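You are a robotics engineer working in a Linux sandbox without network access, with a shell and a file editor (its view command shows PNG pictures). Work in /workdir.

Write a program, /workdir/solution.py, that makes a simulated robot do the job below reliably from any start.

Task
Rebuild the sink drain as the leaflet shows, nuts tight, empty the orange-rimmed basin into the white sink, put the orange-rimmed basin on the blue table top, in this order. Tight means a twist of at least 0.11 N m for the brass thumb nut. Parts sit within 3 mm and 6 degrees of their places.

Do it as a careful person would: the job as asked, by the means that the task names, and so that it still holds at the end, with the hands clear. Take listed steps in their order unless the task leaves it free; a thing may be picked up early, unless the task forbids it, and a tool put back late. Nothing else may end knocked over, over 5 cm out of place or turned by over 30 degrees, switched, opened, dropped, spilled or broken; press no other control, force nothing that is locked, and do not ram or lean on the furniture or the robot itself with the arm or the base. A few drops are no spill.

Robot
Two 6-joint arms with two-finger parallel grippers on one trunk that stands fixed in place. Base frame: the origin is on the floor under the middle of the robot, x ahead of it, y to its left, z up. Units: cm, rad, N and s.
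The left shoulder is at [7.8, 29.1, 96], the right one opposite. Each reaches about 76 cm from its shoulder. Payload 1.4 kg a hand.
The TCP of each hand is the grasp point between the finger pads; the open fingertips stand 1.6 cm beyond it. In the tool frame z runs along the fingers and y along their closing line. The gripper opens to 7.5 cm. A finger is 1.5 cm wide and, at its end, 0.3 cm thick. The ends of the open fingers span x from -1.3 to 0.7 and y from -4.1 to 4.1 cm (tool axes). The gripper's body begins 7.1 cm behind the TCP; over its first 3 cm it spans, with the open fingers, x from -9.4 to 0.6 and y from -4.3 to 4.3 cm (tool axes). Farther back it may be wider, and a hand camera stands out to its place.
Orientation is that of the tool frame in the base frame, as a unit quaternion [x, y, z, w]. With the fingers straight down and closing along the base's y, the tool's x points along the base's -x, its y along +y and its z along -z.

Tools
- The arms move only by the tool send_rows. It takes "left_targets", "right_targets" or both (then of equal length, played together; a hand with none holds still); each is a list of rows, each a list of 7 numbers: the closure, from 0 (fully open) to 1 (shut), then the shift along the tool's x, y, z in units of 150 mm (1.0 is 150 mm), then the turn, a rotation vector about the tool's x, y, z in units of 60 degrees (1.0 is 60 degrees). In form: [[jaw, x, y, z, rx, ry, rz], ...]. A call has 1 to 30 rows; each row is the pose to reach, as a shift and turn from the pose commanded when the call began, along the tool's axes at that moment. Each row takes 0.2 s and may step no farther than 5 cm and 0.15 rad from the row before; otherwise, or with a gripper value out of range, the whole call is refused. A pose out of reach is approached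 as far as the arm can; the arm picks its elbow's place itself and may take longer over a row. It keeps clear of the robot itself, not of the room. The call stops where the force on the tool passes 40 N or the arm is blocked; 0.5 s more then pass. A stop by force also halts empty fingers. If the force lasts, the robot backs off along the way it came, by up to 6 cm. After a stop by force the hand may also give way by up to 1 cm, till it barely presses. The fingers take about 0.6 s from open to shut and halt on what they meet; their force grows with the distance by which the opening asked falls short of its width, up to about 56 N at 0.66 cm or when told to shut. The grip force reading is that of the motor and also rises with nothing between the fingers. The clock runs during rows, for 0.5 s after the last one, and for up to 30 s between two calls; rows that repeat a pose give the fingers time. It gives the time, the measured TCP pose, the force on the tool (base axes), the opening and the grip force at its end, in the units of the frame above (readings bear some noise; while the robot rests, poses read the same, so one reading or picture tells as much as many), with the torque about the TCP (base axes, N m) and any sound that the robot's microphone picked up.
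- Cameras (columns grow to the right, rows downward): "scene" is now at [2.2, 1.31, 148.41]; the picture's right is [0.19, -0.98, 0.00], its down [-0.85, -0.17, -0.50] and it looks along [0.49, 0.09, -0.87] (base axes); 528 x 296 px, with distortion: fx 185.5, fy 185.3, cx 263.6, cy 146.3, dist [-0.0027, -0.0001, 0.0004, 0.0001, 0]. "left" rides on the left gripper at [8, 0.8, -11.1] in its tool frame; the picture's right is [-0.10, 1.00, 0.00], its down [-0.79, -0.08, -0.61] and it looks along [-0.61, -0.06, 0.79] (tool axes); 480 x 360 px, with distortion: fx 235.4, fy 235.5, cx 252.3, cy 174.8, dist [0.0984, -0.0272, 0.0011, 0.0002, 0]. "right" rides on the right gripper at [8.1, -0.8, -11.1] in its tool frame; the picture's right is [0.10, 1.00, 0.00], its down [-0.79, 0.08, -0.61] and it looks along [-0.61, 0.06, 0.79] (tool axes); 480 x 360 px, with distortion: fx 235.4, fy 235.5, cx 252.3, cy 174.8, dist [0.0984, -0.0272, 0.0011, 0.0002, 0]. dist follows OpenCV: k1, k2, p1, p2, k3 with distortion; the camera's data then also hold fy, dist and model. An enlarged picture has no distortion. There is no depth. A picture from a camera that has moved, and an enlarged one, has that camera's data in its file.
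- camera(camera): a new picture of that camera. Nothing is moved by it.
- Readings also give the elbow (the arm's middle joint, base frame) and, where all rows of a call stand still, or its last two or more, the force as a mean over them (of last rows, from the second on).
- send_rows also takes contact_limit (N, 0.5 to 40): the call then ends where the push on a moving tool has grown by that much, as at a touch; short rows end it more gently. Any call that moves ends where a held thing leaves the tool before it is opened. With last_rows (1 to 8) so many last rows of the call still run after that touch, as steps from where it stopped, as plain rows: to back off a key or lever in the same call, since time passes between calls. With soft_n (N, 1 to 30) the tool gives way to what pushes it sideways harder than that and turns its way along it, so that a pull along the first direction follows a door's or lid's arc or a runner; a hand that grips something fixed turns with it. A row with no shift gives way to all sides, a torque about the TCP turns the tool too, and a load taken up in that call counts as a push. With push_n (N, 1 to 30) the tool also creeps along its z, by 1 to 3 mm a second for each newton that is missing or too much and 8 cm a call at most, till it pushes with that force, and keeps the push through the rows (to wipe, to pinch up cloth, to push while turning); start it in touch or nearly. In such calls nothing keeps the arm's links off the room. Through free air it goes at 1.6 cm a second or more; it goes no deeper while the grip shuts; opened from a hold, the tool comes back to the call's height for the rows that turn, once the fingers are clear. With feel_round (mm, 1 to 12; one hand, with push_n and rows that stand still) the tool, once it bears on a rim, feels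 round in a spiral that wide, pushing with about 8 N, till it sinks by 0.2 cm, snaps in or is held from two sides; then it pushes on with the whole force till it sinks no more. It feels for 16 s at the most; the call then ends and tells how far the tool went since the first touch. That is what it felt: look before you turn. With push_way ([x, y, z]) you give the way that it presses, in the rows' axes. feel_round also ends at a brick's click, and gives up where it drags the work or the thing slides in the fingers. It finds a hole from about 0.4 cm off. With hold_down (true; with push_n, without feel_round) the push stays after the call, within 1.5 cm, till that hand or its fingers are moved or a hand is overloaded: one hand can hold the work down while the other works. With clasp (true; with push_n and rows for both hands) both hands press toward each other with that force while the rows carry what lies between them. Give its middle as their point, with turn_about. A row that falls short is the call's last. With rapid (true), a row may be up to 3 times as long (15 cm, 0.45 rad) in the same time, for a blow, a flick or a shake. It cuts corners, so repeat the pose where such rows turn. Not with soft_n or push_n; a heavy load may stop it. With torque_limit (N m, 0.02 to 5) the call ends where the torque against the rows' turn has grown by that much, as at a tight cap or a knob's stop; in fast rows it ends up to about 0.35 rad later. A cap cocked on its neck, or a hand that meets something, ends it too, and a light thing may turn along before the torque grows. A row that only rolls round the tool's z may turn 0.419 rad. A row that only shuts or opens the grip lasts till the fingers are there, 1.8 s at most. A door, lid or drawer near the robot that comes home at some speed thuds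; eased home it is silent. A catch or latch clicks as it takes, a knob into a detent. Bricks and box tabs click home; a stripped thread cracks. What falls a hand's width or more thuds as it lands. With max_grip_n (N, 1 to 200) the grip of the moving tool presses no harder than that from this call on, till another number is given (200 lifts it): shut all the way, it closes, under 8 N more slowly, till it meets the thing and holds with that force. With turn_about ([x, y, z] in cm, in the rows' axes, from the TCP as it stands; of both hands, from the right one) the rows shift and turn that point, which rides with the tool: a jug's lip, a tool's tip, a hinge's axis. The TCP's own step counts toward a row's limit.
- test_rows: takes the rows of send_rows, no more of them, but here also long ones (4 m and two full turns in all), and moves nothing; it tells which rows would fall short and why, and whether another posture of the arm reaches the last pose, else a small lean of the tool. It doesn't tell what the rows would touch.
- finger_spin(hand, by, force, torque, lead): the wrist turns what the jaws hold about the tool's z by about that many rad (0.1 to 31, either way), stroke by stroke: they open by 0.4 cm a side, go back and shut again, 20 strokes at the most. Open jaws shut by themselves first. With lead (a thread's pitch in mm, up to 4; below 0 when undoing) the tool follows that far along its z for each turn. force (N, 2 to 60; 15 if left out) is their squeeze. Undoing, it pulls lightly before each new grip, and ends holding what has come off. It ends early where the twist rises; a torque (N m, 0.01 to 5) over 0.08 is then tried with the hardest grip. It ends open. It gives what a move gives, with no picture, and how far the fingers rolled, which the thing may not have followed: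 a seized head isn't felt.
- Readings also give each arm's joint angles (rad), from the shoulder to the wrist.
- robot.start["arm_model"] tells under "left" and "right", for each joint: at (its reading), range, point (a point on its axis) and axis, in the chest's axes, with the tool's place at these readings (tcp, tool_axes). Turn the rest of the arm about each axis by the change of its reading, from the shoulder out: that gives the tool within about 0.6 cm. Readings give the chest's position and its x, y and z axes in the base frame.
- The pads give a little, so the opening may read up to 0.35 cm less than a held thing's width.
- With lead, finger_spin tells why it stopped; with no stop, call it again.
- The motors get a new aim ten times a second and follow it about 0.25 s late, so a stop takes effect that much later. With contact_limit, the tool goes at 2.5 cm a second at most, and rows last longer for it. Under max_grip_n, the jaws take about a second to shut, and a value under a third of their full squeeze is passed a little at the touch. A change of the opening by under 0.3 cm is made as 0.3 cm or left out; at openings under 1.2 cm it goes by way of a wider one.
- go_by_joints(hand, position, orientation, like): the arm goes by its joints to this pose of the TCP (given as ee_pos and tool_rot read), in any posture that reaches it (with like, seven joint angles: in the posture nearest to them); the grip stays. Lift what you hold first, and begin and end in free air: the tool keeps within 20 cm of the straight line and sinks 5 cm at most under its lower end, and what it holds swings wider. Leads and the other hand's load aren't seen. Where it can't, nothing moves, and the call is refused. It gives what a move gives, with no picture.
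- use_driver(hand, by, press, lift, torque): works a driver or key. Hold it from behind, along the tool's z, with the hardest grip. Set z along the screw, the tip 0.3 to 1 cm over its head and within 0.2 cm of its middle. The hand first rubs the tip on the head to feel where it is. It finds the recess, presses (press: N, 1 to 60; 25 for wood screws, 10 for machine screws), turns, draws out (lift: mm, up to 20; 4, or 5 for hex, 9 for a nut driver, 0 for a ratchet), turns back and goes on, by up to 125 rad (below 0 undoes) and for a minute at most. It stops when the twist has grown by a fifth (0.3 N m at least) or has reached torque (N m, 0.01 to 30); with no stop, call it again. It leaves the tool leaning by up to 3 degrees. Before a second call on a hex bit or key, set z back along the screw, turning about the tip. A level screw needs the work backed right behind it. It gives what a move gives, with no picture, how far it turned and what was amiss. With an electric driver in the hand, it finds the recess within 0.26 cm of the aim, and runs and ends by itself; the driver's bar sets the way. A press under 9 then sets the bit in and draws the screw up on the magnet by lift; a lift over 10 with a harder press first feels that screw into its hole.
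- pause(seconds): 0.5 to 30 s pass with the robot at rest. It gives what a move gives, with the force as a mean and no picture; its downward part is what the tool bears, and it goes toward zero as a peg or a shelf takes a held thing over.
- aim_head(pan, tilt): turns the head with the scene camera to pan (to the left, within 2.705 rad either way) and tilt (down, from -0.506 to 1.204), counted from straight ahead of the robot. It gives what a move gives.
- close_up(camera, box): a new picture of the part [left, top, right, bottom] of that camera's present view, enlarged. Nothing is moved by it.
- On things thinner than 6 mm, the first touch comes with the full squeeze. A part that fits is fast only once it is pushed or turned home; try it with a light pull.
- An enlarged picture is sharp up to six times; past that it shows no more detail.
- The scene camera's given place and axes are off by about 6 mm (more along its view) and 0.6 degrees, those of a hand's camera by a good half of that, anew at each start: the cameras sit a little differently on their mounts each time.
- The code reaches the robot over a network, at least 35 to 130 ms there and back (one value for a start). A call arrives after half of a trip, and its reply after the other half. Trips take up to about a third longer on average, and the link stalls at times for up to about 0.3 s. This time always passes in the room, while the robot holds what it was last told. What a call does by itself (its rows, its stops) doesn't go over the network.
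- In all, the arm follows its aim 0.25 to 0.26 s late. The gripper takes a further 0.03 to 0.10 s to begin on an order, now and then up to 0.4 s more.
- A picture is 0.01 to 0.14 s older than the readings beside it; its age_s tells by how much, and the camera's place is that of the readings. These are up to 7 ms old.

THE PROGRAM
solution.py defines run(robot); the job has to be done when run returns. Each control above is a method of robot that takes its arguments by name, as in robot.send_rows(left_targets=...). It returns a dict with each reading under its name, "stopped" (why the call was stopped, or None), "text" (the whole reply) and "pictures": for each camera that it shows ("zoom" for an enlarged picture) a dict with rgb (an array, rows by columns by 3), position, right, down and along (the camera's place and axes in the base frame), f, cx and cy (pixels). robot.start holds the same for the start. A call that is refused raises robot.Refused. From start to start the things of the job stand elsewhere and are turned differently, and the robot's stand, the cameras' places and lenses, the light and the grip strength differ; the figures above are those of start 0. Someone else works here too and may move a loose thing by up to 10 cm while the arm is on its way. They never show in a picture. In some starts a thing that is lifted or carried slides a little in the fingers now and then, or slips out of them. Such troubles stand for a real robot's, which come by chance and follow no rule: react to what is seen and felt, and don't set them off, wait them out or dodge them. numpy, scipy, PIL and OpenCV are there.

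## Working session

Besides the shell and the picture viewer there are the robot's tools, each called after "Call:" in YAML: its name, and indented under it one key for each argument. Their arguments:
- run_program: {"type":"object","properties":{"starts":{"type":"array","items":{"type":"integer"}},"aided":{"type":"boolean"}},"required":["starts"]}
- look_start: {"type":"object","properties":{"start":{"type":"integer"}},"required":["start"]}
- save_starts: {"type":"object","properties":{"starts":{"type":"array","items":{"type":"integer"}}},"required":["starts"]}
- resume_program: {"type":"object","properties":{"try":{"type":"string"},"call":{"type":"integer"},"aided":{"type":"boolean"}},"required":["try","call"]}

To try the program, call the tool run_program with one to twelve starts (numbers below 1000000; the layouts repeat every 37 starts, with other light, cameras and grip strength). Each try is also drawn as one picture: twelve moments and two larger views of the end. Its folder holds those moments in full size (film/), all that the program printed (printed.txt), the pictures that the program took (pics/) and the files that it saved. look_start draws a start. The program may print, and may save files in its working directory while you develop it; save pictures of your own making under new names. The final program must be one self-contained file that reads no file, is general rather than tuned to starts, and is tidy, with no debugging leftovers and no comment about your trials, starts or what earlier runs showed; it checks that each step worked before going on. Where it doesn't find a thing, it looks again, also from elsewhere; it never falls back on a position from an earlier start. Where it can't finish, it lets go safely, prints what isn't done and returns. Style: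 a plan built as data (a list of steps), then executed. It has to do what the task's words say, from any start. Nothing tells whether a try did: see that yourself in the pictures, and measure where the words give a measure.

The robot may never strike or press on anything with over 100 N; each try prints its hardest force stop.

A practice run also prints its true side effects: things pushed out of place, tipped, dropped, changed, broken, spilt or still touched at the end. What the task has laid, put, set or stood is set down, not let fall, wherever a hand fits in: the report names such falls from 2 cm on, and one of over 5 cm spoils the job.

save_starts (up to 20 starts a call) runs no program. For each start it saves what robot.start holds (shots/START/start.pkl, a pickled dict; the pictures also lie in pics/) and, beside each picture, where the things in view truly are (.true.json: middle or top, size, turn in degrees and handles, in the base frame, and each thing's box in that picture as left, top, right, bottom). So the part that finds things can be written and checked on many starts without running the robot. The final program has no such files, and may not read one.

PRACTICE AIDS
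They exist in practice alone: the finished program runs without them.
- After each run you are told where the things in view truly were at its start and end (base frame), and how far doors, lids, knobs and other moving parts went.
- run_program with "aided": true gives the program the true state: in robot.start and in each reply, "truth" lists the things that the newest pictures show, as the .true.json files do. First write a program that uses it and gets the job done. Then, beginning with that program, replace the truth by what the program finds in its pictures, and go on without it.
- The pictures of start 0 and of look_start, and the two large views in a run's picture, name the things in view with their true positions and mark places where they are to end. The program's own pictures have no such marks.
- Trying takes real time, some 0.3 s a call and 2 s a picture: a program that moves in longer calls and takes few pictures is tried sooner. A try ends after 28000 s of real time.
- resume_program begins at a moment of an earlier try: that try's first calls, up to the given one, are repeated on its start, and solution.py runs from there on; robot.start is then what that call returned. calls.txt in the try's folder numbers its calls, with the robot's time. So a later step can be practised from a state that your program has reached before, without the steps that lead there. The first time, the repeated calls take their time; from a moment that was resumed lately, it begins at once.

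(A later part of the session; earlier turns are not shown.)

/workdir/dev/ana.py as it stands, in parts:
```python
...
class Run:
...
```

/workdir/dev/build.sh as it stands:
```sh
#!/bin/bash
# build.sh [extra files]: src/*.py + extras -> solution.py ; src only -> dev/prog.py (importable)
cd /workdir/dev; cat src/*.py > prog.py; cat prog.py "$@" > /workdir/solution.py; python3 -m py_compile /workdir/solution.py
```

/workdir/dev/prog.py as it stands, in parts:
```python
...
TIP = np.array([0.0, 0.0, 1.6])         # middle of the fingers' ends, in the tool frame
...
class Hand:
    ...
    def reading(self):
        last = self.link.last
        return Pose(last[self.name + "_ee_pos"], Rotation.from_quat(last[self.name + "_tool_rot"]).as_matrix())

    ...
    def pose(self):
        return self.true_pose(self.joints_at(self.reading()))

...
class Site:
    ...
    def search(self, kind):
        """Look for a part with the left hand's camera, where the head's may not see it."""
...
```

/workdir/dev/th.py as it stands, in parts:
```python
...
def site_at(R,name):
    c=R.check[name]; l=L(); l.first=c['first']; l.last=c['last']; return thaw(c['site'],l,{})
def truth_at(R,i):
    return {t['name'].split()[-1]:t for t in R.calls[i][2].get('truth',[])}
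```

```bash
cd /workdir/dev && cat ana.py | head -80; cat th.py; cat dbg.py wrap.py s4.py; cat res.py
```

```text
from prog import *
import pickle,glob,json,sys,os
from mont import mont
np.set_printoptions(precision=2,suppress=True,linewidth=200)
def unpack(x): return Pose(x[1],x[2]) if isinstance(x,tuple) and len(x)==3 and isinstance(x[0],str) else x
def rundir(d):
    a=str(d).split('.'); return glob.glob('/workdir/runs/%03d_start%s'%(int(a[0]),a[1] if len(a)>1 else '*'))[0]
class Run:
    def __init__(s,d=-1):
        s.dir=rundir(d)
        s.__dict__.update(pickle.load(open(s.dir+'/log.pkl','rb'))); s.pics=sorted(glob.glob(s.dir+'/pics/*.png'),key=lambda f:int(os.path.basename(f).split('_')[0]))
        s.off=len(s.pics)-getattr(s,'npic',len(s.pics))
    def bgr(s,i): return cv2.imread(s.pics[i+s.off])
    def pic(s,i):
        p=json.load(open(s.pics[i+s.off][:-4]+'.json')); p['rgb']=s.bgr(i)[:,:,::-1]; return p
    def view(s,m):
        v=View(s.pic(m['index']),m['white']); v.__dict__.update({k:unpack(x) for k,x in m.items()}); return v
def show(v): return (255*(v.image[:,:,::-1]/max(.6,np.percentile(v.image,99))).clip(0,1)**.8).astype(np.uint8)
def draw(v,kind,pose,im=None,rims=None,col=(0,0,255)):
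    im=show(v) if im is None else im
    P=pose(outline(kind,pose,v.camera.p)[0])
    for u in v.pixels(P[v.sees(P)]): cv2.circle(im,tuple(np.int32(u*16).tolist()),10,col,-1,cv2.LINE_AA,4)
    return im
def pics(R,idx,cols=4,scale=0.7):
    ims=[]
    for i in idx:
        F=[f for f in R.fits if f['view']['index']==i]
        if F:
            v=R.view(F[-1]['view']); im=show(v); last={f['kind']:f for f in F}
            for f in last.values(): draw(R.view(f['view']),f['kind'],unpack(f['pose']),im,f['rims'] and [Rim(*r) for r in f['rims']],(0,0,255) if f['support']>.6 else (255,0,255))
        else: im=show(View(R.pic(i)))
        cv2.putText(im,str(i),(3,22),0,0.8,(0,255,0),2); ims.append(im)
    mont(ims,cols,scale=scale,gain=False)
if __name__=='__main__':
    pics(Run(sys.argv[1]),eval('np.r_[%s]'%sys.argv[2]),int(sys.argv[3]) if len(sys.argv)>3 else 4,float(sys.argv[4]) if len(sys.argv)>4 else 0.7)
from ana import *
import prog
def thaw(x, link, memo):
    if isinstance(x, tuple):
        if x[0] == '@link': return link
        if x[0] == '@ref': return memo[x[1]]
        if x[0] == '@tuple': return tuple(thaw(v, link, memo) for v in x[1])
        o = memo[x[1]] = object.__new__(getattr(prog,x[2])); o.__dict__.update({k: thaw(v, link, memo) for k, v in x[3].items()}); return o
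    if isinstance(x, dict): return {k: thaw(v, link, memo) for k, v in x.items()}
    if isinstance(x, list): return [thaw(v, link, memo) for v in x]
    return x
class L:
    def picture(s,*a): return s.pic
def site_at(R,name):
    c=R.check[name]; l=L(); l.first=c['first']; l.last=c['last']; return thaw(c['site'],l,{})
def truth_at(R,i):
    return {t['name'].split()[-1]:t for t in R.calls[i][2].get('truth',[])}

# ================= development wrapper (not part of the final program)
import pickle, time, traceback, copy
np.set_printoptions(precision=2, suppress=True, linewidth=220)
CALLS, FITS, NPIC, CHECK = [], [], [3], {}
_call = Link.call
def call(self, control, **a):
    r = _call(self, control, **a)
    for p in r.get('pictures', {}).values():
        p['index'] = NPIC[0]; NPIC[0] += 1
    extra = [l for l in r['text'].split('\n') if not l.startswith(('left_', 'right_', 'chest', 'head', 'clock')) and 'joints allow' not in l and not (l.startswith('stops so far') and ';' not in l)] if 'left_ee_pos' in r else []
    CALLS.append((control, a, {k: v for k, v in r.items() if k not in ('pictures',)}))
    if extra: say('  >>', control, '; '.join(extra)[:260])
    return r
Link.call = call
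def clock(): return next((c[2]['clock'] for c in CALLS[::-1] if 'clock' in c[2]), 0)
LINES = []
def say(*a, loud=False):
    line = '[%d %.0fs p%d] ' % (len(CALLS), clock(), NPIC[0] - 1) + ' '.join(str(x) if not isinstance(x, float) else '%.2f' % x for x in a)
    LINES.append(line)
    if loud or LOUD: print(line)
LOUD = False
_vinit = View.__init__
def vinit(self, picture, white=None):
    _vinit(self, picture, white); self.index = picture.get('index')
View.__init__ = vinit
_bal = View.balance
def bal(self, white): _bal(self, white); self.white = white
View.balance = bal
def pack(x):
    if isinstance(x, Pose): return ('Pose', x.p, x.R)
    return x
def meta(view): return {k: pack(v) for k, v in view.__dict__.items() if k not in ('raw', 'image')}
_fit = fit
def fit(view, kind, guess, spread, tilt=0.02, mask=None, pivot=None, rims=None):
    f = _fit(view, kind, guess, spread, tilt, mask, pivot)
    FITS.append(dict(view=meta(view), kind=kind, guess=pack(guess), spread=spread, tilt=tilt, rims=rims and [tuple(r.__dict__.values()) for r in rims], pose=pack(f.pose), support=f.support, seen=f.seen, error=f.error, call=len(CALLS)))
    LINES.append('      fit#%d p%s %s at %s d %s tilt %s sup %.2f seen %.2f err %.2f' % (len(FITS) - 1, view.index, kind, f.pose.p, f.pose.p - guess.p, np.degrees(f.pose.axis[:2]).round(1), f.support, f.seen, f.error))
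    return f
def truth(link):
    T = {}
    for t in CALLS[-1][2].get('truth', []) if CALLS else link.first.get('truth', []):
        n = t['name'].split()[-1]
        T[n + '2' if n in T else n] = t
    return T
def tr(link, n):
    t = truth(link).get(n)
    return None if t is None else (t['centre'], t['yaw'], t['tilt'])
def dump():
    pickle.dump(dict(calls=CALLS, fits=FITS, check=CHECK, npic=NPIC[0]), open('log.pkl', 'wb'))
    open('lines.txt', 'w').write('\n'.join(LINES) + '\n')
import base64, zlib
def freeze(x, memo):
    if isinstance(x, Link): return ('@link',)
    if type(x).__module__ == Pose.__module__ and not isinstance(x, type):
        if id(x) in memo: return ('@ref', id(x))
        memo[id(x)] = x
        return ('@obj', id(x), type(x).__name__, {k: freeze(v, memo) for k, v in x.__dict__.items()})
    if isinstance(x, dict): return {k: freeze(v, memo) for k, v in x.items()}
    if isinstance(x, list): return [freeze(v, memo) for v in x]
    if isinstance(x, tuple): return ('@tuple', [freeze(v, memo) for v in x])
    return x
def thaw(x, link, memo):
    if isinstance(x, tuple):
        if x[0] == '@link': return link
        if x[0] == '@ref': return memo[x[1]]
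        if x[0] == '@tuple': return tuple(thaw(v, link, memo) for v in x[1])
        o = memo[x[1]] = object.__new__(globals()[x[2]]); o.__dict__.update({k: thaw(v, link, memo) for k, v in x[3].items()}); return o
    if isinstance(x, dict): return {k: thaw(v, link, memo) for k, v in x.items()}
    if isinstance(x, list): return [thaw(v, link, memo) for v in x]
    return x
BASE = [0]
def checkpoint(name, site):
    CHECK[name] = dict(call=BASE[0] + len(CALLS), site=freeze(site, {}), last={k: v for k, v in site.link.last.items() if k not in ('pictures', 'text')},
                       first={'pictures': {c: dict(p, rgb=np.zeros(p['rgb'].shape, np.uint8)) for c, p in site.link.first['pictures'].items()}})
    say('CHECK', name, 'call', BASE[0] + len(CALLS))
STATE = None
def resumed(robot):
    c = pickle.loads(zlib.decompress(base64.b64decode(STATE))); link = Link(robot); link.first = dict(c['first'], truth=robot.start.get('truth', []))
    link.last = robot.start if 'left_ee_pos' in robot.start else c['last']; BASE[0] = c['call']
    return thaw(c['site'], link, {})

# ---- logging wrappers
def short(x):
    if isinstance(x, Site): return ''
    if isinstance(x, Hand): return x.name[0].upper()
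    if isinstance(x, View): return 'p%s' % x.index
    if isinstance(x, Pose): return 'P%s t%.2f' % (x.p, x.tilt)
    if isinstance(x, float): return '%.2f' % x
    if isinstance(x, (tuple, list)): return '(' + ' '.join(short(v) for v in x[:6]) + ')'
    if callable(x): return 'f'
    return str(x)
CUR = ['']
def tt():
    t = truth(None) if CALLS else {}
    return ' '.join('%s%s y%s t%s' % (n, np.array(t[n]['centre']), t[n]['yaw'], t[n]['tilt']) for n in t if n.rstrip('2') == CUR[0])
def logged(name, before=False):
    f = globals()[name]
    def g(*a, **k):
        if before: say('>', name, *[short(x) for x in a])
        t = time.process_time(); r = f(*a, **k); t = time.process_time() - t
        say('<', name, *([] if before else [short(x) for x in a]), '=', short(r), '(%.1fs)' % t if t > 1 else '', tt())
        return r
    globals()[name] = g
for _n in 'roll_ball take lower_in let_go set_aside feel_in grip_basin set_basin_down'.split(): logged(_n, True)
for _n in 'best_hand sight_part sight_drain sight_in_drain best_stroke plan_pour basin_in find_basin find_studs find_holes'.split(): logged(_n)
def _tinit(self, *a):
    Exception.__init__(self, *a); say('TROUBLE', *a, tt())
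Trouble.__init__ = _tinit
def method(cls, name, text):
    f = getattr(cls, name)
    def g(self, *a, **k):
        r = f(self, *a, **k); say(name, text(self, r, *a), tt()); return r
    setattr(cls, name, g)
def heldtxt(h): return '' if h.load is None else 'held %s ax%s' % ((h.pose() @ h.held).p, np.degrees((h.pose() @ h.held).axis[:2]).round(1))
method(Hand, 'creep', lambda h, r, *a: '%s tip %s miss %s F %s gap %.2f %s' % (h.name[0], h.pose()(TIP), r, h.force.round(0), h.gap, heldtxt(h)))
_carry = carry
def carry(site, poses, *a):
    r = _carry(site, poses, *a); h = site.hands['right']; want = poses[-1] @ h.held.inverse()
    say('carry', r, 'n%d miss %s %.3f lag %.1f F %s gap %.2f w %.1f %s' % (len(poses), want.p - h.pose().p, norm(turn_of(want.R @ h.pose().R.T)), norm(h.command.p - h.reading().p), h.force.round(0), h.gap, site.water, heldtxt(h)), tt()); return r
method(Hand, 'set_gap', lambda h, r, *a: '%s %.2f -> %.2f %.0fN' % (h.name[0], a[0], h.gap, h.grip_force))
method(Hand, 'calibrate', lambda h, r, *a: '%s n%d %s %s' % (h.name[0], len(h.sightings), np.degrees(h.errors[:6]).round(1), h.errors[6:9]))
method(Hand, 'find_tips', lambda h, r, *a: '%s %s' % (r, h.tip_in_camera is not None and h.mount(h.tip_in_camera)))
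_sbh = sight_basin_held
def sight_basin_held(hand):
    try: _sbh(hand)
    finally: f = FITS[-1]; say('sight_basin_held sup %.2f seen %.2f swing %s tilt %.1f' % (f['support'], f['seen'], np.degrees(turn_of(rim_grip().R @ hand.held.R)).round(1), np.degrees((hand.pose() @ hand.held).tilt)), tt())
method(Site, 'survey', lambda s, r, *a: ' '.join('%s%s' % (k, p[:2].round(1)) for k, p in s.loose))
_sh = sight_held
def sight_held(hand, view):
    old = hand.held; r = _sh(hand, view); say('sight_held', r, 'p%s moved %s' % (view.index, hand.held.p - old.p), heldtxt(hand), 'yaw %.1f' % np.degrees((hand.pose() @ hand.held).yaw), tt()); return r
_follow = Hand.follow
def follow(self, poses, speed=12.0, rest=0, **o):
    r = _follow(self, poses, speed, rest, **o)
    if 'torque_limit' in o: say('stroke', r, 'heading %.2f gap %.2f grip %.0f T %s F %s z %.2f' % (heading_of(self.pose()), self.gap, self.grip_force, self.link.last[self.name + '_wrist_torque'], self.force.round(0), self.pose()(TIP)[2]), tt())
    return r
Hand.follow = follow
STEPS = None
BY_START = {}
EE = {0: (29.26, 16.11, 101.19), 1: (25.6, 47.2, 101.08), 2: (26.57, 45.55, 101.03), 3: (22.43, 49.99, 101.08), 4: (26.43, 46.28, 101.13), 5: (27.91, 43.58, 100.97), 6: (29.14, 16.3, 101.2), 7: (29.29, 16.16, 101.21), 8: (30.39, 13.89, 101.24), 9: (26.51, 6.74, 101.23), 10: (19.71, 52.44, 101.11), 11: (25.96, 46.25, 100.84), 12: (22.08, 49.94, 101.27), 13: (32.97, 31.69, 101.21), 14: (32.52, 22.45, 101.18), 15: (26.34, 45.67, 100.9), 16: (27.18, 44.62, 101.02), 17: (29.65, 15.38, 101.21), 18: (31.72, 23.6, 101.22), 19: (25.73, 9.0, 101.22)}
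STATE_NAME = None
def run(robot):
    try:
        site = Site(robot) if STATE is None else resumed(robot)
        steps = BY_START.get(min(EE, key=lambda k: norm(np.array(EE[k]) - robot.start['left_ee_pos'])), STEPS) if STATE is None else STEPS
        if isinstance(steps, tuple): steps, opts = steps; globals().update(opts)
        first = 0 if STATE is None else int(STATE_NAME)
        for k, (name, step, arguments) in enumerate(PLAN):
            if k < first or steps is not None and k not in steps: continue
            checkpoint(str(k), site); say('=====', name)
            CUR[0] = arguments[0] if step is put_in else 'ball' if step is centre_ball else 'nut' if step is tighten else 'basin' if 'basin' in name else ''
            try: step(site, *arguments)
            except Trouble as trouble:
                say('FAILED', name, trouble, loud=True); dump(); give_up(site); return
            dump()
        say('DONE', loud=True)
    except Exception:
        say(traceback.format_exc()[-900:], loud=True)
    finally: dump()
_clear = clear_hands
def clear_hands(site):
    _clear(site); site.enlarged(drum(site.drain, 25.0, 10.0))
PLAN[-1] = (PLAN[-1][0], clear_hands, ())
# res.py RUN NAME : append the checkpoint to solution.py and print the resume call
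import sys,pickle,glob,zlib,base64,os
a=sys.argv[1].split('.'); d=glob.glob('/workdir/runs/%03d_start%s'%(int(a[0]),a[1] if len(a)>1 else '*'))[0]; C=pickle.load(open(d+'/log.pkl','rb'))['check']
if len(sys.argv)<3: print({k:c['call'] for k,c in C.items()}); sys.exit()
c=C[sys.argv[2]]
open('/workdir/solution.py','a').write('\nSTATE = %r\nSTATE_NAME = %r\n'%(base64.b64encode(zlib.compress(pickle.dumps(c))).decode(),sys.argv[2])); print('resume',os.path.basename(d),'call',c['call'])
```

```bash
cd /workdir && grep -v "fit#" runs/041_start2/lines.txt | cut -c1-220 | head -70; ls runs/041_start2 | head -20
```

```text
[0 0s p2] CHECK 0 call 0
[0 0s p2] ===== find the drain
[6 10s p5] survey grate[54.6 41.6] sieve[43.3 21.4] funnel[61.3 18.9] cup[27.4 17.4] ring[35.3 15.3] ball[52.8 10.2] nut[32.7 40.4] nut[41.8 37.9] 
[6 10s p5] CHECK 1 call 6
[6 10s p5] ===== calibrate the right arm
[11 23s p6] set_gap r 2.00 -> 2.03 0N 
[13 25s p7] set_gap r 7.50 -> 7.47 0N 
[14 25s p8] find_tips True [-0.46  0.22  2.12] 
[14 25s p8] < find_studs p6 P[52.51 -3.89 66.61] t0.02 = 1.61  
[14 25s p8] calibrate r n1 [-0.7 -0.1  0.4  0.5 -0.3  1.5] [-0.98 -1.44  0.26] 
[17 30s p9] < find_studs p9 P[50.82 -6.65 67.02] t0.01 = 1.56  
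[17 30s p9] calibrate r n2 [-0.1 -0.2  0.5  0.6 -0.1  1.7] [-0.63 -1.69  0.41] 
[20 38s p10] < find_studs p10 P[50.77 -6.4  67.09] t0.01 = 1.53  
[20 38s p10] calibrate r n3 [-0.3 -0.2  0.3  0.6 -0.3  0.9] [-0.74 -1.76  0.4 ] 
[23 43s p11] < find_studs p11 P[50.79 -6.65 67.04] t0.00 = 1.56  
[23 43s p11] calibrate r n4 [ 0.2 -0.2  0.2  0.7 -0.2  1.1] [-0.56 -2.09  0.38] 
[23 43s p11] CHECK 2 call 23
[23 43s p11] ===== calibrate the left arm
[30 64s p12] set_gap l 2.00 -> 1.98 0N 
[32 66s p13] set_gap l 7.50 -> 7.47 0N 
[33 66s p14] find_tips True [-0.26  0.    1.85] 
[33 66s p14] < find_studs p12 P[51.98 -5.99 66.98] t0.03 = 1.60  
[33 66s p14] calibrate l n1 [ 0.9  0.1  0.   0.7  0.7 -0.9] [-0.24 -0.72  0.12] 
[36 71s p15] < find_studs p15 P[50.87 -6.65 67.14] t0.02 = 1.58  
[36 71s p15] calibrate l n2 [ 0.4  0.1 -0.1  0.7  0.3 -1.9] [-0.48 -1.07  0.38] 
[39 78s p16] < find_studs p16 P[50.7  -6.43 66.86] t0.01 = 1.57  
[39 78s p16] calibrate l n3 [ 0.2 -0.   0.2  0.9 -0.1 -2.1] [-0.42 -1.21  0.15] 
[42 84s p17] < find_studs p17 P[50.71 -6.76 66.98] t0.00 = 1.57  
[42 84s p17] calibrate l n4 [-0.3  0.1  0.3  0.6 -0.1 -2.7] [-0.7  -1.53  0.32] 
[42 84s p17] CHECK 3 call 42
[42 84s p17] ===== put in the trap cup
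[45 92s p18] survey grate[54.6 41.6] sieve[43.3 21.4] funnel[61.3 18.9] cup[27.4 17.4] ring[35.3 15.3] ball[52.8 10.2] nut[32.7 40.4] nut[41.8 37.9] cup[28.4 18.5 76. ] y51.0 t0
[45 92s p18] > take  cup 3 [50.75 -6.59 67.  ]
[45 92s p18] < best_hand  cup P[27.42 17.39 74.  ] t0.00 [50.75 -6.59 67.  ] = (R (0.05 1.15 0.35))  cup[28.4 18.5 76. ] y51.0 t0
[48 105s p19] < sight_part R cup P[27.42 17.39 74.  ] t0.00 1.00 = P[27.13 17.14 74.8 ] t0.01  cup[28.4 18.5 76. ] y51.0 t0
[49 106s p19] creep r tip [26.44 17.33 80.58] miss [0.18 0.13 0.42] F [ 1.  3. -0.] gap 0.55  cup[28.4 18.5 76. ] y51.0 t0
[50 107s p19] creep r tip [26.92 17.45 80.58] miss [-0.08 -0.09 -0.38] F [-0.  0.  0.] gap 0.55  cup[28.4 18.5 76. ] y51.0 t0
[51 108s p19] creep r tip [27.07 17.32 79.85] miss [-0.05 -0.04 -0.25] F [-0. -1.  0.] gap 0.55  cup[28.4 18.5 76. ] y51.0 t0
[52 108s p20] < sight_part R cup P[27.13 17.14 74.8 ] t0.01 0.30 = P[27.17 17.   74.86] t0.01  cup[28.4 18.5 76. ] y51.0 t0
[53 109s p20] creep r tip [27.22 17.08 79.2 ] miss [-0.01 -0.   -0.03] F [-2. -4. -0.] gap 0.55  cup[28.4 18.5 76. ] y51.0 t0
[54 110s p20] creep r tip [27.3  17.22 78.77] miss [-0.09 -0.15 -0.25] F [-0. -0.  0.] gap 0.55  cup[28.4 18.5 76. ] y51.0 t0
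[55 111s p20] creep r tip [27.2  17.06 77.96] miss [ 0.01  0.02 -0.09] F [-1.  0.  0.] gap 0.55  cup[28.4 18.5 76. ] y51.0 t0
[56 112s p20] set_gap r 2.45 -> 2.05 0N cup[28.4 18.6 76. ] y51.0 t0
[58 114s p21] sight_held True p21 moved [-0.01  0.04  0.06] held [26.9  16.6  75.15] ax[ 0.5 -0.1] yaw 0.0 cup[28.1 17.9 76.3] y51.0 t1
[58 114s p21] < take = R (1.2s) cup[28.1 17.9 76.3] y51.0 t1
[58 114s p21] > lower_in  R [0. 0. 0.] 0.28 -7.60
[60 119s p21] creep r tip [50.46 -5.79 73.09] miss [ 0.01 -0.14 -0.2 ] F [ 0. -0. -1.] gap 2.09 held [50.38 -5.79 69.95] ax[-0.2 -0.2] cup[51.4 -4.2 71.7] y1.0 t0
[61 120s p21] creep r tip [50.56 -6.03 72.45] miss [-0.   -0.08 -0.16] F [ 0. -0.  1.] gap 2.11 held [50.49 -6.02 69.31] ax[-0.3 -0.2] cup[51.5 -4.4 71.1] y1.0 t0
[62 120s p22] sight_held True p22 moved [0.03 0.02 0.03] held [50.47 -6.01 69.27] ax[-0.1 -0.3] yaw -49.5 cup[51.5 -4.4 71.1] y1.0 t0
[62 120s p22] < sight_drain  R p22 [50.75 -6.59 67.  ] = [50.78 -6.65 67.02]  cup[51.5 -4.4 71.1] y1.0 t0
[63 121s p22] creep r tip [50.74 -6.37 71.89] miss [-0.04  0.02 -0.04] F [-2. -1.  1.] gap 2.11 held [50.66 -6.36 68.71] ax[-0.2 -0.3] cup[51.6 -4.8 70.6] y1.0 t0
[64 122s p22] creep r tip [50.83 -6.49 71.55] miss [-0.05 -0.01 -0.1 ] F [-0.  0.  0.] gap 2.11 held [50.75 -6.47 68.37] ax[-0.2 -0.3] cup[51.7 -4.9 70.2] y1.0 t0
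[65 122s p23] sight_held True p23 moved [ 0.01 -0.01  0.02] held [50.75 -6.48 68.35] ax[-0.1 -0.2] yaw -49.5 cup[51.7 -4.9 70.2] y1.0 t0
[65 122s p23] < sight_drain  R p23 [50.78 -6.65 67.02] = [50.76 -6.64 67.03]  cup[51.7 -4.9 70.2] y1.0 t0
[66 123s p23] creep r tip [50.72 -6.68 71.06] miss [0.12 0.04 0.07] F [-2.  0.  1.] gap 2.11 held [50.64 -6.68 67.85] ax[0.1 0.1] cup[51.6 -5.1 69.7] y1.0 t0
[67 124s p23] creep r tip [50.73 -6.73 70.6 ] miss [0.11 0.08 0.03] F [ 0. -0.  0.] gap 2.11 held [50.64 -6.72 67.39] ax[ 0.1 -0. ] cup[51.6 -5.2 69.2] y1.0 t0
[68 125s p23] creep r tip [50.8  -6.68 70.03] miss [0.05 0.04 0.1 ] F [-1.  1. -0.] gap 2.12 held [50.7  -6.69 66.82] ax[0.2 0.1] cup[51.7 -5.1 68.7] y1.0 t0
[69 126s p23] creep r tip [50.85 -6.67 69.55] miss [-0.    0.03  0.07] F [-2. -0.  0.] gap 2.12 held [50.76 -6.68 66.35] ax[0.2 0.1] cup[51.7 -5.1 68.2] y1.0 t0
[70 127s p23] creep r tip [50.91 -6.6  68.62] miss [-0.07 -0.05  0.01] F [ 1.  1. -0.] gap 2.12 held [50.82 -6.6  65.41] ax[ 0.1 -0. ] cup[51.8 -5.1 67.2] y1.0 t0
[71 128s p23] creep r tip [50.88 -6.63 67.63] miss [-0.04 -0.    0.  ] F [-2. -1.  1.] gap 2.13 held [50.79 -6.64 64.42] ax[0.1 0.1] cup[51.8 -5.1 66.3] y1.0 t0
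[72 129s p23] creep r tip [50.81 -6.7  66.61] miss [0.04 0.06 0.02] F [-1.  0. -0.] gap 2.13 held [50.72 -6.7  63.4 ] ax[0.2 0.1] cup[51.7 -5.2 65.2] y1.0 t0
[73 131s p23] creep r tip [50.87 -6.63 65.61] miss [-0.03 -0.02  0.02] F [-1. -0.  1.] gap 2.13 held [50.78 -6.62 62.4 ] ax[ 0.1 -0. ] cup[51.8 -5.1 64.2] y1.0 t0
[74 132s p23] creep r tip [50.93 -6.6  64.71] miss [-0.09 -0.05 -0.08] F [1. 0. 0.] gap 2.13 held [50.85 -6.59 61.51] ax[-0.1 -0.1] cup[51.9 -5.1 63.3] y1.0 t0
[75 133s p23] creep r tip [50.84 -6.63 63.67] miss [-0.01 -0.02 -0.04] F [-1. -1.  1.] gap 2.13 held [50.77 -6.62 60.47] ax[-0.1 -0.1] cup[51.8 -5.1 62.3] y1.0 t0
[76 134s p23] creep r tip [50.97 -6.57 62.73] miss [-0.14 -0.09 -0.1 ] F [-0. -1.  1.] gap 2.13 held [50.89 -6.56 59.53] ax[-0.1 -0.2] cup[52.  -5.1 61.4] y1.0 t0
[76 134s p23] < lower_in = None  cup[52.  -5.1 61.4] y1.0 t0
[76 134s p23] > let_go  R 73.00
[77 135s p23] set_gap r 0.60 -> 0.53 0N cup[52.  -5.1 61.3] y1.0 t0
[78 138s p23] < let_go = None  cup[52.  -5.1 61.3] y1.0 t0
[79 138s p24] < sight_drain  R p24 [50.75 -6.59 67.  ] = [50.71 -6.53 67.01]  cup[52.  -5.1 61.3] y1.0 t0
calls.txt
film
film.png
lines.txt
log.pkl
pics
printed.txt
solution.py
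```

```bash
cd /workdir && for s in 2 4; do echo == $s; grep -v "fit#" runs/041_start$s/lines.txt | awk '/===== roll the ball/,/===== put in the seal/' | cut -c1-150 | sed 's/gap 0.0[0-9]//; s/y[-0-9.]* t[0-9]*$//' | head -40; done
```

```text
== 2
[122 209s p31] ===== roll the ball to the cup's middle
[125 211s p32] < sight_drain  R p32 [50.75 -6.59 67.  ] = [50.7  -6.58 67.07]  ball[52.2 -4.5 60.8] 
[125 211s p32] < sight_in_drain  R ball [0. 0. 0.] = P[0.17 0.72 0.  ] t0.00  ball[52.2 -4.5 60.8] 
[125 211s p32] > roll_ball  [0.17 0.72 0.  ]
[127 218s p32] creep r tip [50.68 -5.5  69.02] miss [ 0.04 -0.06 -0.21] F [-1. -0.  2.]   ball[52.2 -4.5 60.8] 
[128 219s p32] creep r tip [50.82 -5.66 68.14] miss [-0.01 -0.07 -0.14] F [ 1.  1. -1.]   ball[52.2 -4.5 60.8] 
[129 219s p33] < sight_drain  R p33 [50.75 -6.59 67.  ] = [50.75 -6.62 67.02]  ball[52.2 -4.5 60.8] 
[130 221s p33] creep r tip [50.98 -5.87 67.17] miss [-0.08 -0.07 -0.14] F [0. 0. 1.]   ball[52.2 -4.5 60.8] 
[131 222s p33] creep r tip [50.99 -6.17 66.  ] miss [-0.02  0.09  0.03] F [-3. -2.  2.]   ball[52.2 -4.5 60.8] 
[132 223s p33] creep r tip [51.03 -6.13 65.01] miss [-0.06  0.05  0.02] F [-1. -0.  0.]   ball[52.2 -4.5 60.8] 
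[133 224s p33] creep r tip [50.91 -6.12 64.01] miss [0.07 0.05 0.02] F [-0. -0.  1.]   ball[52.2 -4.5 60.8] 
[134 225s p33] creep r tip [50.96 -6.15 63.23] miss [ 0.02  0.08 -0.  ] F [-1. -0.  1.]   ball[52.2 -4.5 60.8] 
[135 226s p33] creep r tip [51.07 -6.07 62.69] miss [-0.09 -0.   -0.06] F [-2. -0.  1.]   ball[52.2 -4.5 60.8] 
[136 228s p33] creep r tip [51.3  -5.92 62.37] miss [-0.32 -0.16 -0.74] F [-3. -1.  5.]   ball[52.3 -4.4 60.8] 
[137 229s p33] creep r tip [51.52 -6.03 62.44] miss [-0.63 -0.41 -0.84] F [-0. -0.  3.]   ball[52.5 -4.5 60.8] 
[138 230s p33] creep r tip [50.89 -6.93 62.22] miss [-0.09  0.11 -0.62] F [-2. -1.  3.]   ball[52.1 -5.  60.8] 
[139 231s p33] creep r tip [50.81 -7.25 62.18] miss [-0.1   0.06 -0.55] F [-1. -1.  2.]   ball[52.1 -5.2 60.8] 
[141 234s p33] < roll_ball = None  ball[51.3 -5.4 60.8] 
[144 241s p34] < sight_drain  R p34 [50.75 -6.59 67.  ] = [50.69 -6.54 67.07]  ball[51.3 -5.4 60.8] 
[144 241s p34] < sight_in_drain  R ball [0. 0. 0.] = P[-0.7  -0.31  0.  ] t0.00  ball[51.3 -5.4 60.8] 
[144 241s p34] > roll_ball  [-0.7  -0.31  0.  ]
[147 250s p34] creep r tip [50.17 -6.26 69.05] miss [-0.09 -0.1  -0.26] F [-1.  0.  1.]   ball[51.3 -5.4 60.8] 
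[148 251s p34] creep r tip [50.23 -6.45 68.15] miss [-0.05 -0.08 -0.16] F [-5. -2.  1.]   ball[51.3 -5.4 60.8] 
[149 251s p35] < sight_drain  R p35 [50.75 -6.59 67.  ] = [50.74 -6.64 67.01]  ball[51.3 -5.4 60.8] 
[150 252s p35] creep r tip [50.38 -6.65 67.13] miss [-0.11 -0.11 -0.13] F [0. 0. 1.]   ball[51.3 -5.4 60.8] 
[151 254s p35] creep r tip [50.28 -6.81 66.02] miss [ 0.06 -0.08 -0.01] F [-2. -1. -0.]   ball[51.3 -5.4 60.8] 
[152 255s p35] creep r tip [50.35 -6.83 65.04] miss [-0.01 -0.06 -0.03] F [-2. -0.  0.]   ball[51.3 -5.4 60.8] 
[153 256s p35] creep r tip [50.35 -6.94 63.94] miss [-0.01  0.05  0.07] F [-2. -1.  1.]   ball[51.3 -5.4 60.8] 
[154 257s p35] creep r tip [50.38 -6.91 63.21] miss [-0.04  0.02 -0.  ] F [-0.  0.  1.]   ball[51.3 -5.4 60.8] 
[155 258s p35] creep r tip [50.42 -6.88 62.67] miss [-0.09 -0.01 -0.06] F [ 0. -0.  0.]   ball[51.3 -5.4 60.8] 
[156 259s p35] creep r tip [50.8  -6.67 62.34] miss [-0.46 -0.22 -0.74] F [-2. -2.  4.]   ball[51.5 -5.3 60.8] 
[157 261s p35] creep r tip [51.23 -6.04 62.33] miss [-0.54 -0.7  -0.74] F [-3. -1.  4.]   ball[51.8 -5.  60.8] 
[158 262s p35] creep r tip [51.44 -6.06 62.42] miss [-0.4  -0.52 -0.83] F [3. 2. 2.]   ball[51.9 -5.  60.8] 
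[159 263s p35] creep r tip [51.43 -6.44 62.02] miss [-0.05  0.02 -0.4 ] F [-1. -1.  3.]   ball[51.7 -5.7 60.8] 
[161 266s p35] < roll_ball = None  ball[51.7 -5.7 60.8] 
[164 274s p36] < sight_drain  R p36 [50.75 -6.59 67.  ] = [50.65 -6.47 67.07]  ball[51.7 -5.7 60.8] 
[164 274s p36] < sight_in_drain  R ball [0. 0. 0.] = P[-0.28 -0.6  -0.  ] t0.00  ball[51.7 -5.7 60.8] 
[164 274s p36] > roll_ball  [-0.28 -0.6  -0.  ]
[166 282s p36] creep r tip [50.48 -6.45 69.06] miss [-0.13 -0.16 -0.26] F [-1.  0.  0.]   ball[51.7 -5.7 60.8] 
[167 283s p36] creep r tip [50.52 -6.65 68.21] miss [-0.07 -0.14 -0.21] F [-4. -3.  0.]   ball[51.7 -5.7 60.8] 
== 4
[120 203s p31] ===== roll the ball to the cup's middle
[123 206s p32] < sight_drain  R p32 [52.26 -9.3  67.  ] = [52.29 -9.22 67.05]  ball[ 52.3 -10.3  60.8] 
[123 206s p32] < sight_in_drain  R ball [0. 0. 0.] = P[ 0.51 -0.17 -0.  ] t0.00  ball[ 52.3 -10.3  60.8] 
[123 206s p32] > roll_ball  [ 0.51 -0.17 -0.  ]
[125 211s p32] creep r tip [52.5  -8.9  69.01] miss [ 0.13 -0.02 -0.2 ] F [-2. -1.  1.]   ball[ 52.3 -10.3  60.8] 
[126 212s p32] creep r tip [52.67 -9.07 68.11] miss [ 0.04 -0.03 -0.1 ] F [-1.  0.  0.]   ball[ 52.3 -10.3  60.8] 
[127 212s p33] < sight_drain  R p33 [52.26 -9.3  67.  ] = [52.27 -9.4  67.02]  ball[ 52.3 -10.3  60.8] 
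[128 213s p33] creep r tip [52.79 -9.43 67.08] miss [ 0.01  0.05 -0.06] F [-2. -1.  0.]   ball[ 52.3 -10.3  60.8] 
[129 214s p33] creep r tip [52.84 -9.56 65.97] miss [0.03 0.04 0.05] F [-1. -0.  1.]   ball[ 52.3 -10.3  60.8] 
[130 215s p33] creep r tip [52.97 -9.52 65.05] miss [-0.1   0.   -0.03] F [-0. -0.  1.]   ball[ 52.3 -10.3  60.8] 
[131 216s p33] creep r tip [52.9  -9.56 64.11] miss [-0.03  0.04 -0.09] F [-1. -1. -0.]   ball[ 52.3 -10.3  60.8] 
[132 217s p33] creep r tip [52.78 -9.55 63.22] miss [ 0.09  0.03 -0.  ] F [-2.  0. -0.]   ball[ 52.3 -10.3  60.8] 
[133 218s p33] creep r tip [52.9  -9.54 62.55] miss [-0.03  0.02  0.07] F [ 0. -1.  1.]   ball[ 52.3 -10.3  60.8] 
[134 220s p33] creep r tip [53.28 -9.32 62.28] miss [-0.42 -0.2  -0.66] F [-3. -2.  4.]   ball[ 52.6 -10.1  60.8] 
[135 221s p33] creep r tip [52.98 -9.09 62.2 ] miss [-0.46 -0.3  -0.61] F [-2. -0.  3.]   ball[ 52.5 -10.   60.8] 
[136 222s p33] creep r tip [52.4  -9.22 62.12] miss [-0.22 -0.07 -0.53] F [-2. -1.  3.]   ball[ 52.2 -10.   60.8] 
[137 223s p33] creep r tip [51.9  -9.01 62.13] miss [-0.06 -0.16 -0.52] F [-1. -1. -0.]   ball[ 51.9 -10.   60.8] 
[139 226s p33] < roll_ball = None  ball[ 51.3 -10.2  60.8] 
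[142 230s p34] < sight_drain  R p34 [52.26 -9.3  67.  ] = [52.29 -9.2  67.04]  ball[ 51.3 -10.2  60.8] 
[142 230s p34] < sight_in_drain  R ball [0. 0. 0.] = P[-0.7  -0.11  0.  ] t0.00  ball[ 51.3 -10.2  60.8] 
[142 230s p34] > roll_ball  [-0.7  -0.11  0.  ]
[144 235s p34] creep r tip [51.49 -8.7  68.97] miss [ 0.09 -0.13 -0.18] F [-1. -0. -0.]   ball[ 51.3 -10.2  60.8] 
[145 236s p34] creep r tip [51.61 -9.04 68.1 ] miss [ 0.05  0.04 -0.11] F [-4. -1.  2.]   ball[ 51.3 -10.2  60.8] 
[146 236s p35] < sight_drain  R p35 [52.26 -9.3  67.  ] = [52.25 -9.41 67.01]  ball[ 51.3 -10.2  60.8] 
[147 237s p35] creep r tip [51.78 -9.31 67.1 ] miss [-0.05  0.01 -0.1 ] F [0. 0. 0.]   ball[ 51.3 -10.2  60.8] 
[148 238s p35] creep r tip [51.78 -9.44 66.04] miss [ 0.   -0.   -0.04] F [-1. -1.  0.]   ball[ 51.3 -10.2  60.8] 
[149 239s p35] creep r tip [51.85 -9.47 65.04] miss [-0.06  0.03 -0.04] F [ 1.  0. -0.]   ball[ 51.3 -10.2  60.8] 
[150 241s p35] creep r tip [51.75 -9.46 63.99] miss [0.04 0.01 0.02] F [0. 0. 1.]   ball[ 51.3 -10.2  60.8] 
[151 242s p35] creep r tip [51.66 -9.53 63.18] miss [0.13 0.09 0.03] F [-2. -0.  1.]   ball[ 51.3 -10.2  60.8] 
[152 243s p35] creep r tip [51.83 -9.44 62.59] miss [-0.05 -0.01  0.02] F [-1. -0. -1.]   ball[ 51.3 -10.2  60.8] 
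[153 244s p35] creep r tip [52.37 -9.1  62.28] miss [-0.58 -0.35 -0.68] F [2. 1. 1.]   ball[ 51.6 -10.1  60.8] 
[154 245s p35] creep r tip [52.89 -9.12 62.32] miss [-0.73 -0.26 -0.74] F [1. 1. 2.]   ball[ 51.9 -10.1  60.8] 
[155 246s p35] creep r tip [53.13 -9.29 62.34] miss [-0.58 -0.03 -0.75] F [1. 1. 3.]   ball[ 52.  -10.2  60.8] 
[156 247s p35] creep r tip [53.25 -9.3  62.38] miss [-0.33  0.04 -0.75] F [-1.  0.  3.]   ball[ 52.1 -10.2  60.8] 
[158 250s p35] < roll_ball = None  ball[ 51.9 -10.3  60.8] 
[161 255s p36] < sight_drain  R p36 [52.26 -9.3  67.  ] = [52.25 -9.14 67.06]  ball[ 51.9 -10.3  60.8] 
[161 255s p36] < sight_in_drain  R ball [0. 0. 0.] = P[-0.04 -0.19  0.  ] t0.00  ball[ 51.9 -10.3  60.8] 
[161 255s p36] CHECK 6 call 161
[161 255s p36] ===== put in the seal ring
```

```bash
cd /workdir && for s in 2 8; do echo == $s; grep -v "fit#" runs/041_start$s/lines.txt | awk '/===== put in the seal/,/===== put in the dip/' | cut -c1-210 | grep -v "^.*creep" | head -24; cat runs/041_start$s/printed.txt | head; done; for s in 1 4 5 7 10 13; do grep "set_gap . 4.30" runs/041_start$s/lines.txt | cut -c1-60; done
```

```text
== 2
[221 363s p42] ===== put in the seal ring
[224 371s p43] survey grate[54.6 41.6] sieve[43.3 21.4] funnel[61.3 18.9] ring[35.3 15.3] nut[32.7 40.4] nut[41.8 37.9] ring[36.3 16.5 74.4] y88.0 t0
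[224 371s p43] > take  ring 3 [50.75 -6.59 67.  ]
[224 371s p43] < best_hand  ring P[35.34 15.29 74.  ] t0.00 [50.75 -6.59 67.  ] = (R (0.07 1.00 0.40))  ring[36.3 16.5 74.4] y88.0 t0
[227 384s p44] < sight_part R ring P[35.34 15.29 74.  ] t0.00 1.00 = P[35.01 15.14 74.68] t0.02  ring[36.3 16.5 74.4] y88.0 t0
[231 387s p45] < sight_part R ring P[35.01 15.14 74.68] t0.02 0.30 = P[35.06 15.04 74.71] t0.02  ring[36.3 16.5 74.4] y88.0 t0
[234 390s p45] set_gap r 4.30 -> 3.96 0N ring[36.3 16.5 74.4] y88.0 t1
[236 391s p46] sight_held True p46 moved [-0.09 -0.02 -0.03] held [35.01 14.8  75.4 ] ax[-0.3 -0.3] yaw -0.1 ring[36.1 16.2 75. ] y88.0 t1
[236 391s p46] < take = R (1.2s) ring[36.1 16.2 75. ] y88.0 t1
[236 391s p46] > lower_in  R [0. 0. 0.] 0.88 -2.75
[237 395s p46] TROUBLE the ring slipped out of the fingers ring[51.3 -4.4 69.9] y82.0 t2
[237 395s p46] > let_go  L 96.40
[237 395s p46] < let_go = None  ring[51.3 -4.4 69.9] y82.0 t2
[237 395s p46] > let_go  R 72.93
[238 396s p46] set_gap r 2.50 -> 2.48 0N ring[52.3 -5.3 65.2] y21.0 t140
[239 397s p46] < let_go = None  ring[52.3 -5.3 65.2] y21.0 t140
[241 404s p47] survey grate[54.6 41.6] sieve[43.3 21.4] funnel[61.3 18.9] nut[32.7 40.4] nut[41.8 37.9] ring[52.3 -5.3 65.2] y21.0 t140
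[245 416s p48] < sight_drain  R p48 [50.75 -6.59 67.  ] = [50.69 -6.56 67.05]  ring[52.3 -5.3 65.2] y21.0 t140
[245 416s p48] < sight_in_drain  R ring [0. 0. 0.] = P[ 0.57 -0.45  1.01] t0.71  ring[52.3 -5.3 65.2] y21.0 t140
[248 420s p49] < sight_drain  R p49 [50.75 -6.59 67.  ] = [50.75 -6.67 66.99]  ring[52.3 -5.3 65.2] y21.0 t140
[248 420s p49] < sight_in_drain  R ring [0. 0. 0.] = P[ 0.44 -0.66  1.27] t0.70  ring[52.3 -5.3 65.2] y21.0 t140
[248 420s p49] > take  ring 5 [50.75 -6.59 67.  ]
[248 420s p49] < best_hand  ring P[51.18 -7.24 65.42] t0.00 [50.75 -6.59 67.  ] = (R (0.05 0.47 0.35))  ring[52.3 -5.3 65.2] y21.0 t140
[250 424s p50] < sight_part R ring P[51.18 -7.24 65.42] t0.00 1.00 = None  ring[52.3 -5.3 65.2] y21.0 t140
The ball lies in the cup, but 8 mm off its middle.
[356 673s p82] FAILED put in the seal ring the ring was not found
== 8
[127 199s p36] ===== put in the seal ring
[130 207s p37] survey grate[39.2 44.7] sieve[23.2 42.9] funnel[53.2 19.4] ring[25.9 24.6] nut[39.6 24.1] nut[46.7 21.9] ring[26.7 24.  74.4] y95.0 t0
[130 207s p37] > take  ring 3 [41.13  0.37 67.  ]
[130 207s p37] < best_hand  ring P[25.88 24.55 74.  ] t0.00 [41.13  0.37 67.  ] = (R (0.14 1.22 0.45))  ring[26.7 24.  74.4] y95.0 t0
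[133 222s p38] < sight_part R ring P[25.88 24.55 74.  ] t0.00 1.00 = P[25.95 24.49 74.52] t0.02  ring[26.7 24.  74.4] y95.0 t0
[137 225s p39] < sight_part R ring P[25.95 24.49 74.52] t0.02 0.30 = P[26.05 24.38 74.53] t0.01  ring[26.7 24.  74.4] y95.0 t0
[140 233s p39] set_gap r 4.30 -> 3.84 0N ring[26.7 24.  74.5] y95.0 t2
[142 234s p40] sight_held True p40 moved [-0.25  0.05 -0.14] held [25.77 23.99 74.84] ax[1.7 0.1] yaw 0.0 ring[26.5 23.3 74.5] y95.0 t2
[142 234s p40] < take = R  ring[26.5 23.3 74.5] y95.0 t2
[142 234s p40] > lower_in  R [0. 0. 0.] 0.11 -2.75
[143 239s p40] TROUBLE the ring slipped out of the fingers ring[33.9  9.  67.2] y-67.0 t180
[143 239s p40] > let_go  L 96.40
[143 239s p40] < let_go = None  ring[33.9  9.  67.2] y-67.0 t180
[143 239s p40] > let_go  R 72.84
[144 240s p40] set_gap r 2.50 -> 2.52 0N ring[33.9  9.  67.2] y-67.0 t180
[145 241s p40] < let_go = None  ring[33.9  9.  67.2] y-67.0 t180
[148 248s p41] survey grate[39.2 44.7] sieve[23.2 42.9] funnel[53.2 19.4] ring[33.1  9.4] nut[39.6 24. ] nut[46.7 21.9] ring[33.9  9.  67.2] y-67.0 t180
[148 248s p41] > take  ring 3 [41.13  0.37 67.  ]
[148 248s p41] < best_hand  ring P[33.05  9.42 67.  ] t0.00 [41.13  0.37 67.  ] = (R (0.10 1.57 0.40))  ring[33.9  9.  67.2] y-67.0 t180
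[151 261s p42] < sight_part R ring P[33.05  9.42 67.  ] t0.00 1.00 = P[33.16  9.42 67.04] t0.02  ring[33.9  9.  67.2] y-67.0 t180
[155 265s p43] < sight_part R ring P[33.16  9.42 67.04] t0.02 0.30 = P[33.2   9.31 67.1 ] t0.01  ring[33.9  9.  67.2] y-67.0 t180
[158 273s p43] set_gap r 4.30 -> 3.76 0N ring[34.1  9.  67.3] y-67.0 t178
[160 274s p44] sight_held True p44 moved [-0.17  0.09 -0.19] held [33.05  9.26 68.24] ax[ 2.6 -2. ] yaw 0.0 ring[33.8  8.7 68.1] y-67.0 t177
[160 274s p44] < take = R (1.2s) ring[33.8  8.7 68.1] y-67.0 t177
[482 1037s p96] DONE
[173 280s p39] set_gap l 4.30 -> 3.84 0N ring[46.3 44.1 74.5
[132 218s p35] set_gap l 4.30 -> 3.91 0N ring[32.  34.3 74.5
[175 282s p39] set_gap l 4.30 -> 3.97 0N ring[36.6 44.4 74.5
[152 236s p39] set_gap l 4.30 -> 3.86 0N ring[35.8 29.4 74.6
[206 316s p43] set_gap l 4.30 -> 3.84 0N ring[33.4 29.4 74.4
```

```bash
cd /workdir && grep -l "slipped" runs/0[23]*/lines.txt runs/04*/lines.txt 2>/dev/null | while read f; do echo $f; grep "TROUBLE.*slip\|TROUBLE.*slid" $f | cut -c1-140 | head -3; done; echo; ls runs | awk -F_ '{print $1}' | uniq -c | tail -16 | tr '\n' ' '
```

```text
runs/030_start5/lines.txt
[157 263s p41] TROUBLE the funnel slipped out of the fingers funnel[59.4  8.6 75.7] y29.0 t2
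runs/039_start1/lines.txt
[164 252s p42] TROUBLE the funnel slipped out of the fingers funnel[62.9 17.3 75.7] y-53.0 t0
runs/041_start2/lines.txt
[237 395s p46] TROUBLE the ring slipped out of the fingers ring[51.3 -4.4 69.9] y82.0 t2
runs/041_start8/lines.txt
[143 239s p40] TROUBLE the ring slipped out of the fingers ring[33.9  9.  67.2] y-67.0 t180

     10 026       1 027       2 028       6 029       8 030       8 031       8 033       8 034       4 035       8 036       8 037       8 038       8 039       3 040       8 041       1 042 
```

```bash
cd /workdir && for f in runs/03*/lines.txt runs/041*/lines.txt; do grep -v "fit#" $f | awk -v f=$f '/===== put in the seal/{on=1} /===== put in the dip/{on=0} on&&/best_hand/{b=$0; sub(/.*= \(/,"",b); sub(/\)\).*/,"",b)} on&&/set_gap . 4.30/{g=$8} on&&/lower_in = |TROUBLE/{t=$0; sub(/^[^]]*\] /,"",t); print substr(f,6,12), b, g, substr(t,1,45)}'; done | head -50
python3 - <<'E'
import glob,re
import numpy as np
for f in sorted(glob.glob('/workdir/runs/03*/lines.txt')+glob.glob('/workdir/runs/041*/lines.txt')):
    prev=''
    for l in open(f):
        if '> lower_in' in l: prev='in'
        if '> take' in l: prev='take'
        m=re.search(r'sight_held (\w+) p\d+ moved \[([^\]]*)\].*ax\[([^\]]*)\].* (\w+)\[',l)
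        if m and prev=='in':
            v=np.array(m.group(2).split(),float); ax=np.array(m.group(3).split(),float)
            if np.abs(v).max()>0.2 or np.abs(ax).max()>3.5: print(f[14:26],m.group(1),m.group(4),v,ax)
E
```

```text
030_start18/ L (0.05 -0.05 0.35 3.79 < lower_in = [42.48  4.87 66.99]  ring[41.9  
030_start5/l L (0.15 0.56 0.45 3.79 < lower_in = [46.14 -9.65 67.03]  ring[ 46.8 
031_start18/ L (0.05 -0.01 0.35 3.84 < lower_in = [42.5   4.89 67.  ]  ring[41.9  
031_start3/l L (0.05 0.02 0.35 3.98 < lower_in = [46.84  5.55 67.  ]  ring[46.9  
031_start5/l L (0.14 0.56 0.45  TROUBLE the ring is not where it was seen rin
031_start5/l L (0.34 1.17 0.45 3.94 < lower_in = [46.05 -9.68 67.02]  ring[ 46.7 
039_start0/l L (0.06 -0.74 0.35 3.70 < lower_in = None  ring[46.9 -4.9 64.5] y-67.
039_start1/l L (0.04 -0.16 0.35 3.89 < lower_in = None  ring[47.  -5.2 64.5] y125.
039_start7/l L (0.04 0.43 0.35 3.95 < lower_in = None  ring[46.9 -5.2 64.5] y-172
041_start10/ L (0.05 0.05 0.35 3.86 < lower_in = None  ring[41.9  5.  64.5] y8.0 
041_start13/ L (0.05 0.00 0.35 3.84 < lower_in = None  ring[46.9  4.9 64.5] y-5.0
041_start2/l R (0.07 1.00 0.40 3.96 TROUBLE the ring slipped out of the fingers r
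041_start2/l R (0.05 0.47 0.35 3.96 TROUBLE the ring is not where it was seen rin
041_start2/l R (0.05 0.47 0.35 3.96 TROUBLE the ring is not where it was seen rin
041_start2/l R (0.05 0.47 0.35 3.96 TROUBLE the ring was not found ring[52.3 -5.3
041_start2/l R (0.05 0.47 0.35 3.96 TROUBLE the ring is not where it was seen rin
041_start2/l R (0.05 0.47 0.35 3.96 TROUBLE the ring was not found ring[52.3 -5.3
041_start2/l R (0.05 0.47 0.35 3.96 TROUBLE the ring was not found ring[52.3 -5.3
041_start4/l L (0.56 0.36 0.65 3.84 < lower_in = None  ring[ 51.9 -10.1  64.9] y-
041_start5/l L (0.18 0.56 0.45 3.91 < lower_in = None  ring[ 46.7 -10.   64.6] y-
041_start7/l L (0.04 0.43 0.35 3.97 < lower_in = None  ring[46.8 -5.  64.5] y-159
041_start8/l R (0.14 1.22 0.45 3.84 TROUBLE the ring slipped out of the fingers r
041_start8/l R (0.10 1.57 0.40 3.76 < lower_in = None  ring[41.9 -0.2 64.5] y-104
039_start2/l True cup [ 0.17 -0.08  0.38] [4.4 2.5]
039_start8/l True ball [ 0.29 -0.   -0.29] [-0.2  0.3]
```

```bash
cd /workdir/dev && ./build.sh >/dev/null; cat > /tmp/q.py <<'E'
from th import *
for r,c in (('41.8',142),('41.2',236)):
    R=Run(r); s=site_at(R,'6'); h=s.hands['right']
    ctl,a,rep=R.calls[c]
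    print(r,ctl,rep['stopped'],[l for l in rep['text'].split('\n') if not l.startswith(('left_','right_','chest','head'))][:5])
    rows=np.array(a['right_targets']); print(len(rows),'rows; clock',R.calls[c-2][2]['clock'],rep['clock'])
    prev=R.calls[c-2][2]; s.link.last=prev; P0=h.reading(); print('before tip',h.pose()(TIP),'read',P0.p, 'truth',truth_at(R,c-2)['ring']['centre'])
    print('rows cm',(rows[:,1:4]*15@P0.R.T).round(1).tolist())
    s.link.last=rep; print('after tip',h.pose()(TIP),'read',h.reading().p,'gap',h.gap, s.drain)
E
python3 /tmp/q.py 2>&1 || (cp /tmp/q.py q.py; python3 q.py)
```

```text
Traceback (most recent call last):
  File "/tmp/q.py", line 1, in <module>
    from th import *
ModuleNotFoundError: No module named 'th'
41.8 send_rows None ['clock: 238.7', "right joints allow a turn about the tool's z of: [1.396, -2.793]"]
16 rows; clock 234.5 238.7
before tip [25.88 24.12 75.22] read [26.37 23.09 76.44] truth [26.5, 23.3, 74.5]
rows cm [[-0.0, 0.1, 2.1], [1.9, -1.5, 2.1], [2.8, -2.4, 1.2], [3.7, -3.3, 0.3], [5.4, -5.1, 0.3], [7.0, -7.1, 0.3], [8.4, -9.1, 0.3], [9.7, -11.2, 0.3], [10.9, -13.4, 0.3], [11.4, -14.5, -1.1], [11.9, -15.7, -2.6], [12.3, -16.9, -3.5], [12.7, -18.0, -4.4], [13.4, -20.4, -4.8], [13.9, -22.8, -5.2], [13.9, -22.8, -5.2]]
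after tip [40.55  1.06 70.48] read [40.56  0.65 71.49] gap 4.32 [41.13  0.37 67.  ]
41.2 send_rows None ['clock: 395.1', "right joints allow a turn about the tool's z of: [2.443, -1.745]"]
14 rows; clock 391.4 395.1
before tip [35.06 14.89 75.88] read [35.83 16.73 77.31] truth [36.1, 16.2, 75.0]
rows cm [[0.1, 0.1, 0.3], [2.0, -1.5, 0.1], [3.7, -3.2, 0.1], [5.4, -4.9, 0.1], [7.0, -6.7, 0.1], [8.5, -8.6, 0.1], [9.9, -10.6, 0.1], [11.2, -12.6, 0.1], [11.8, -13.6, -1.9], [12.4, -14.6, -3.9], [13.5, -16.7, -4.4], [14.4, -18.8, -4.9], [15.3, -21.0, -5.3], [15.3, -21.0, -5.3]]
after tip [50.28 -5.67 70.61] read [51.12 -4.03 72.  ] gap 4.13 [50.75 -6.59 67.  ]
```

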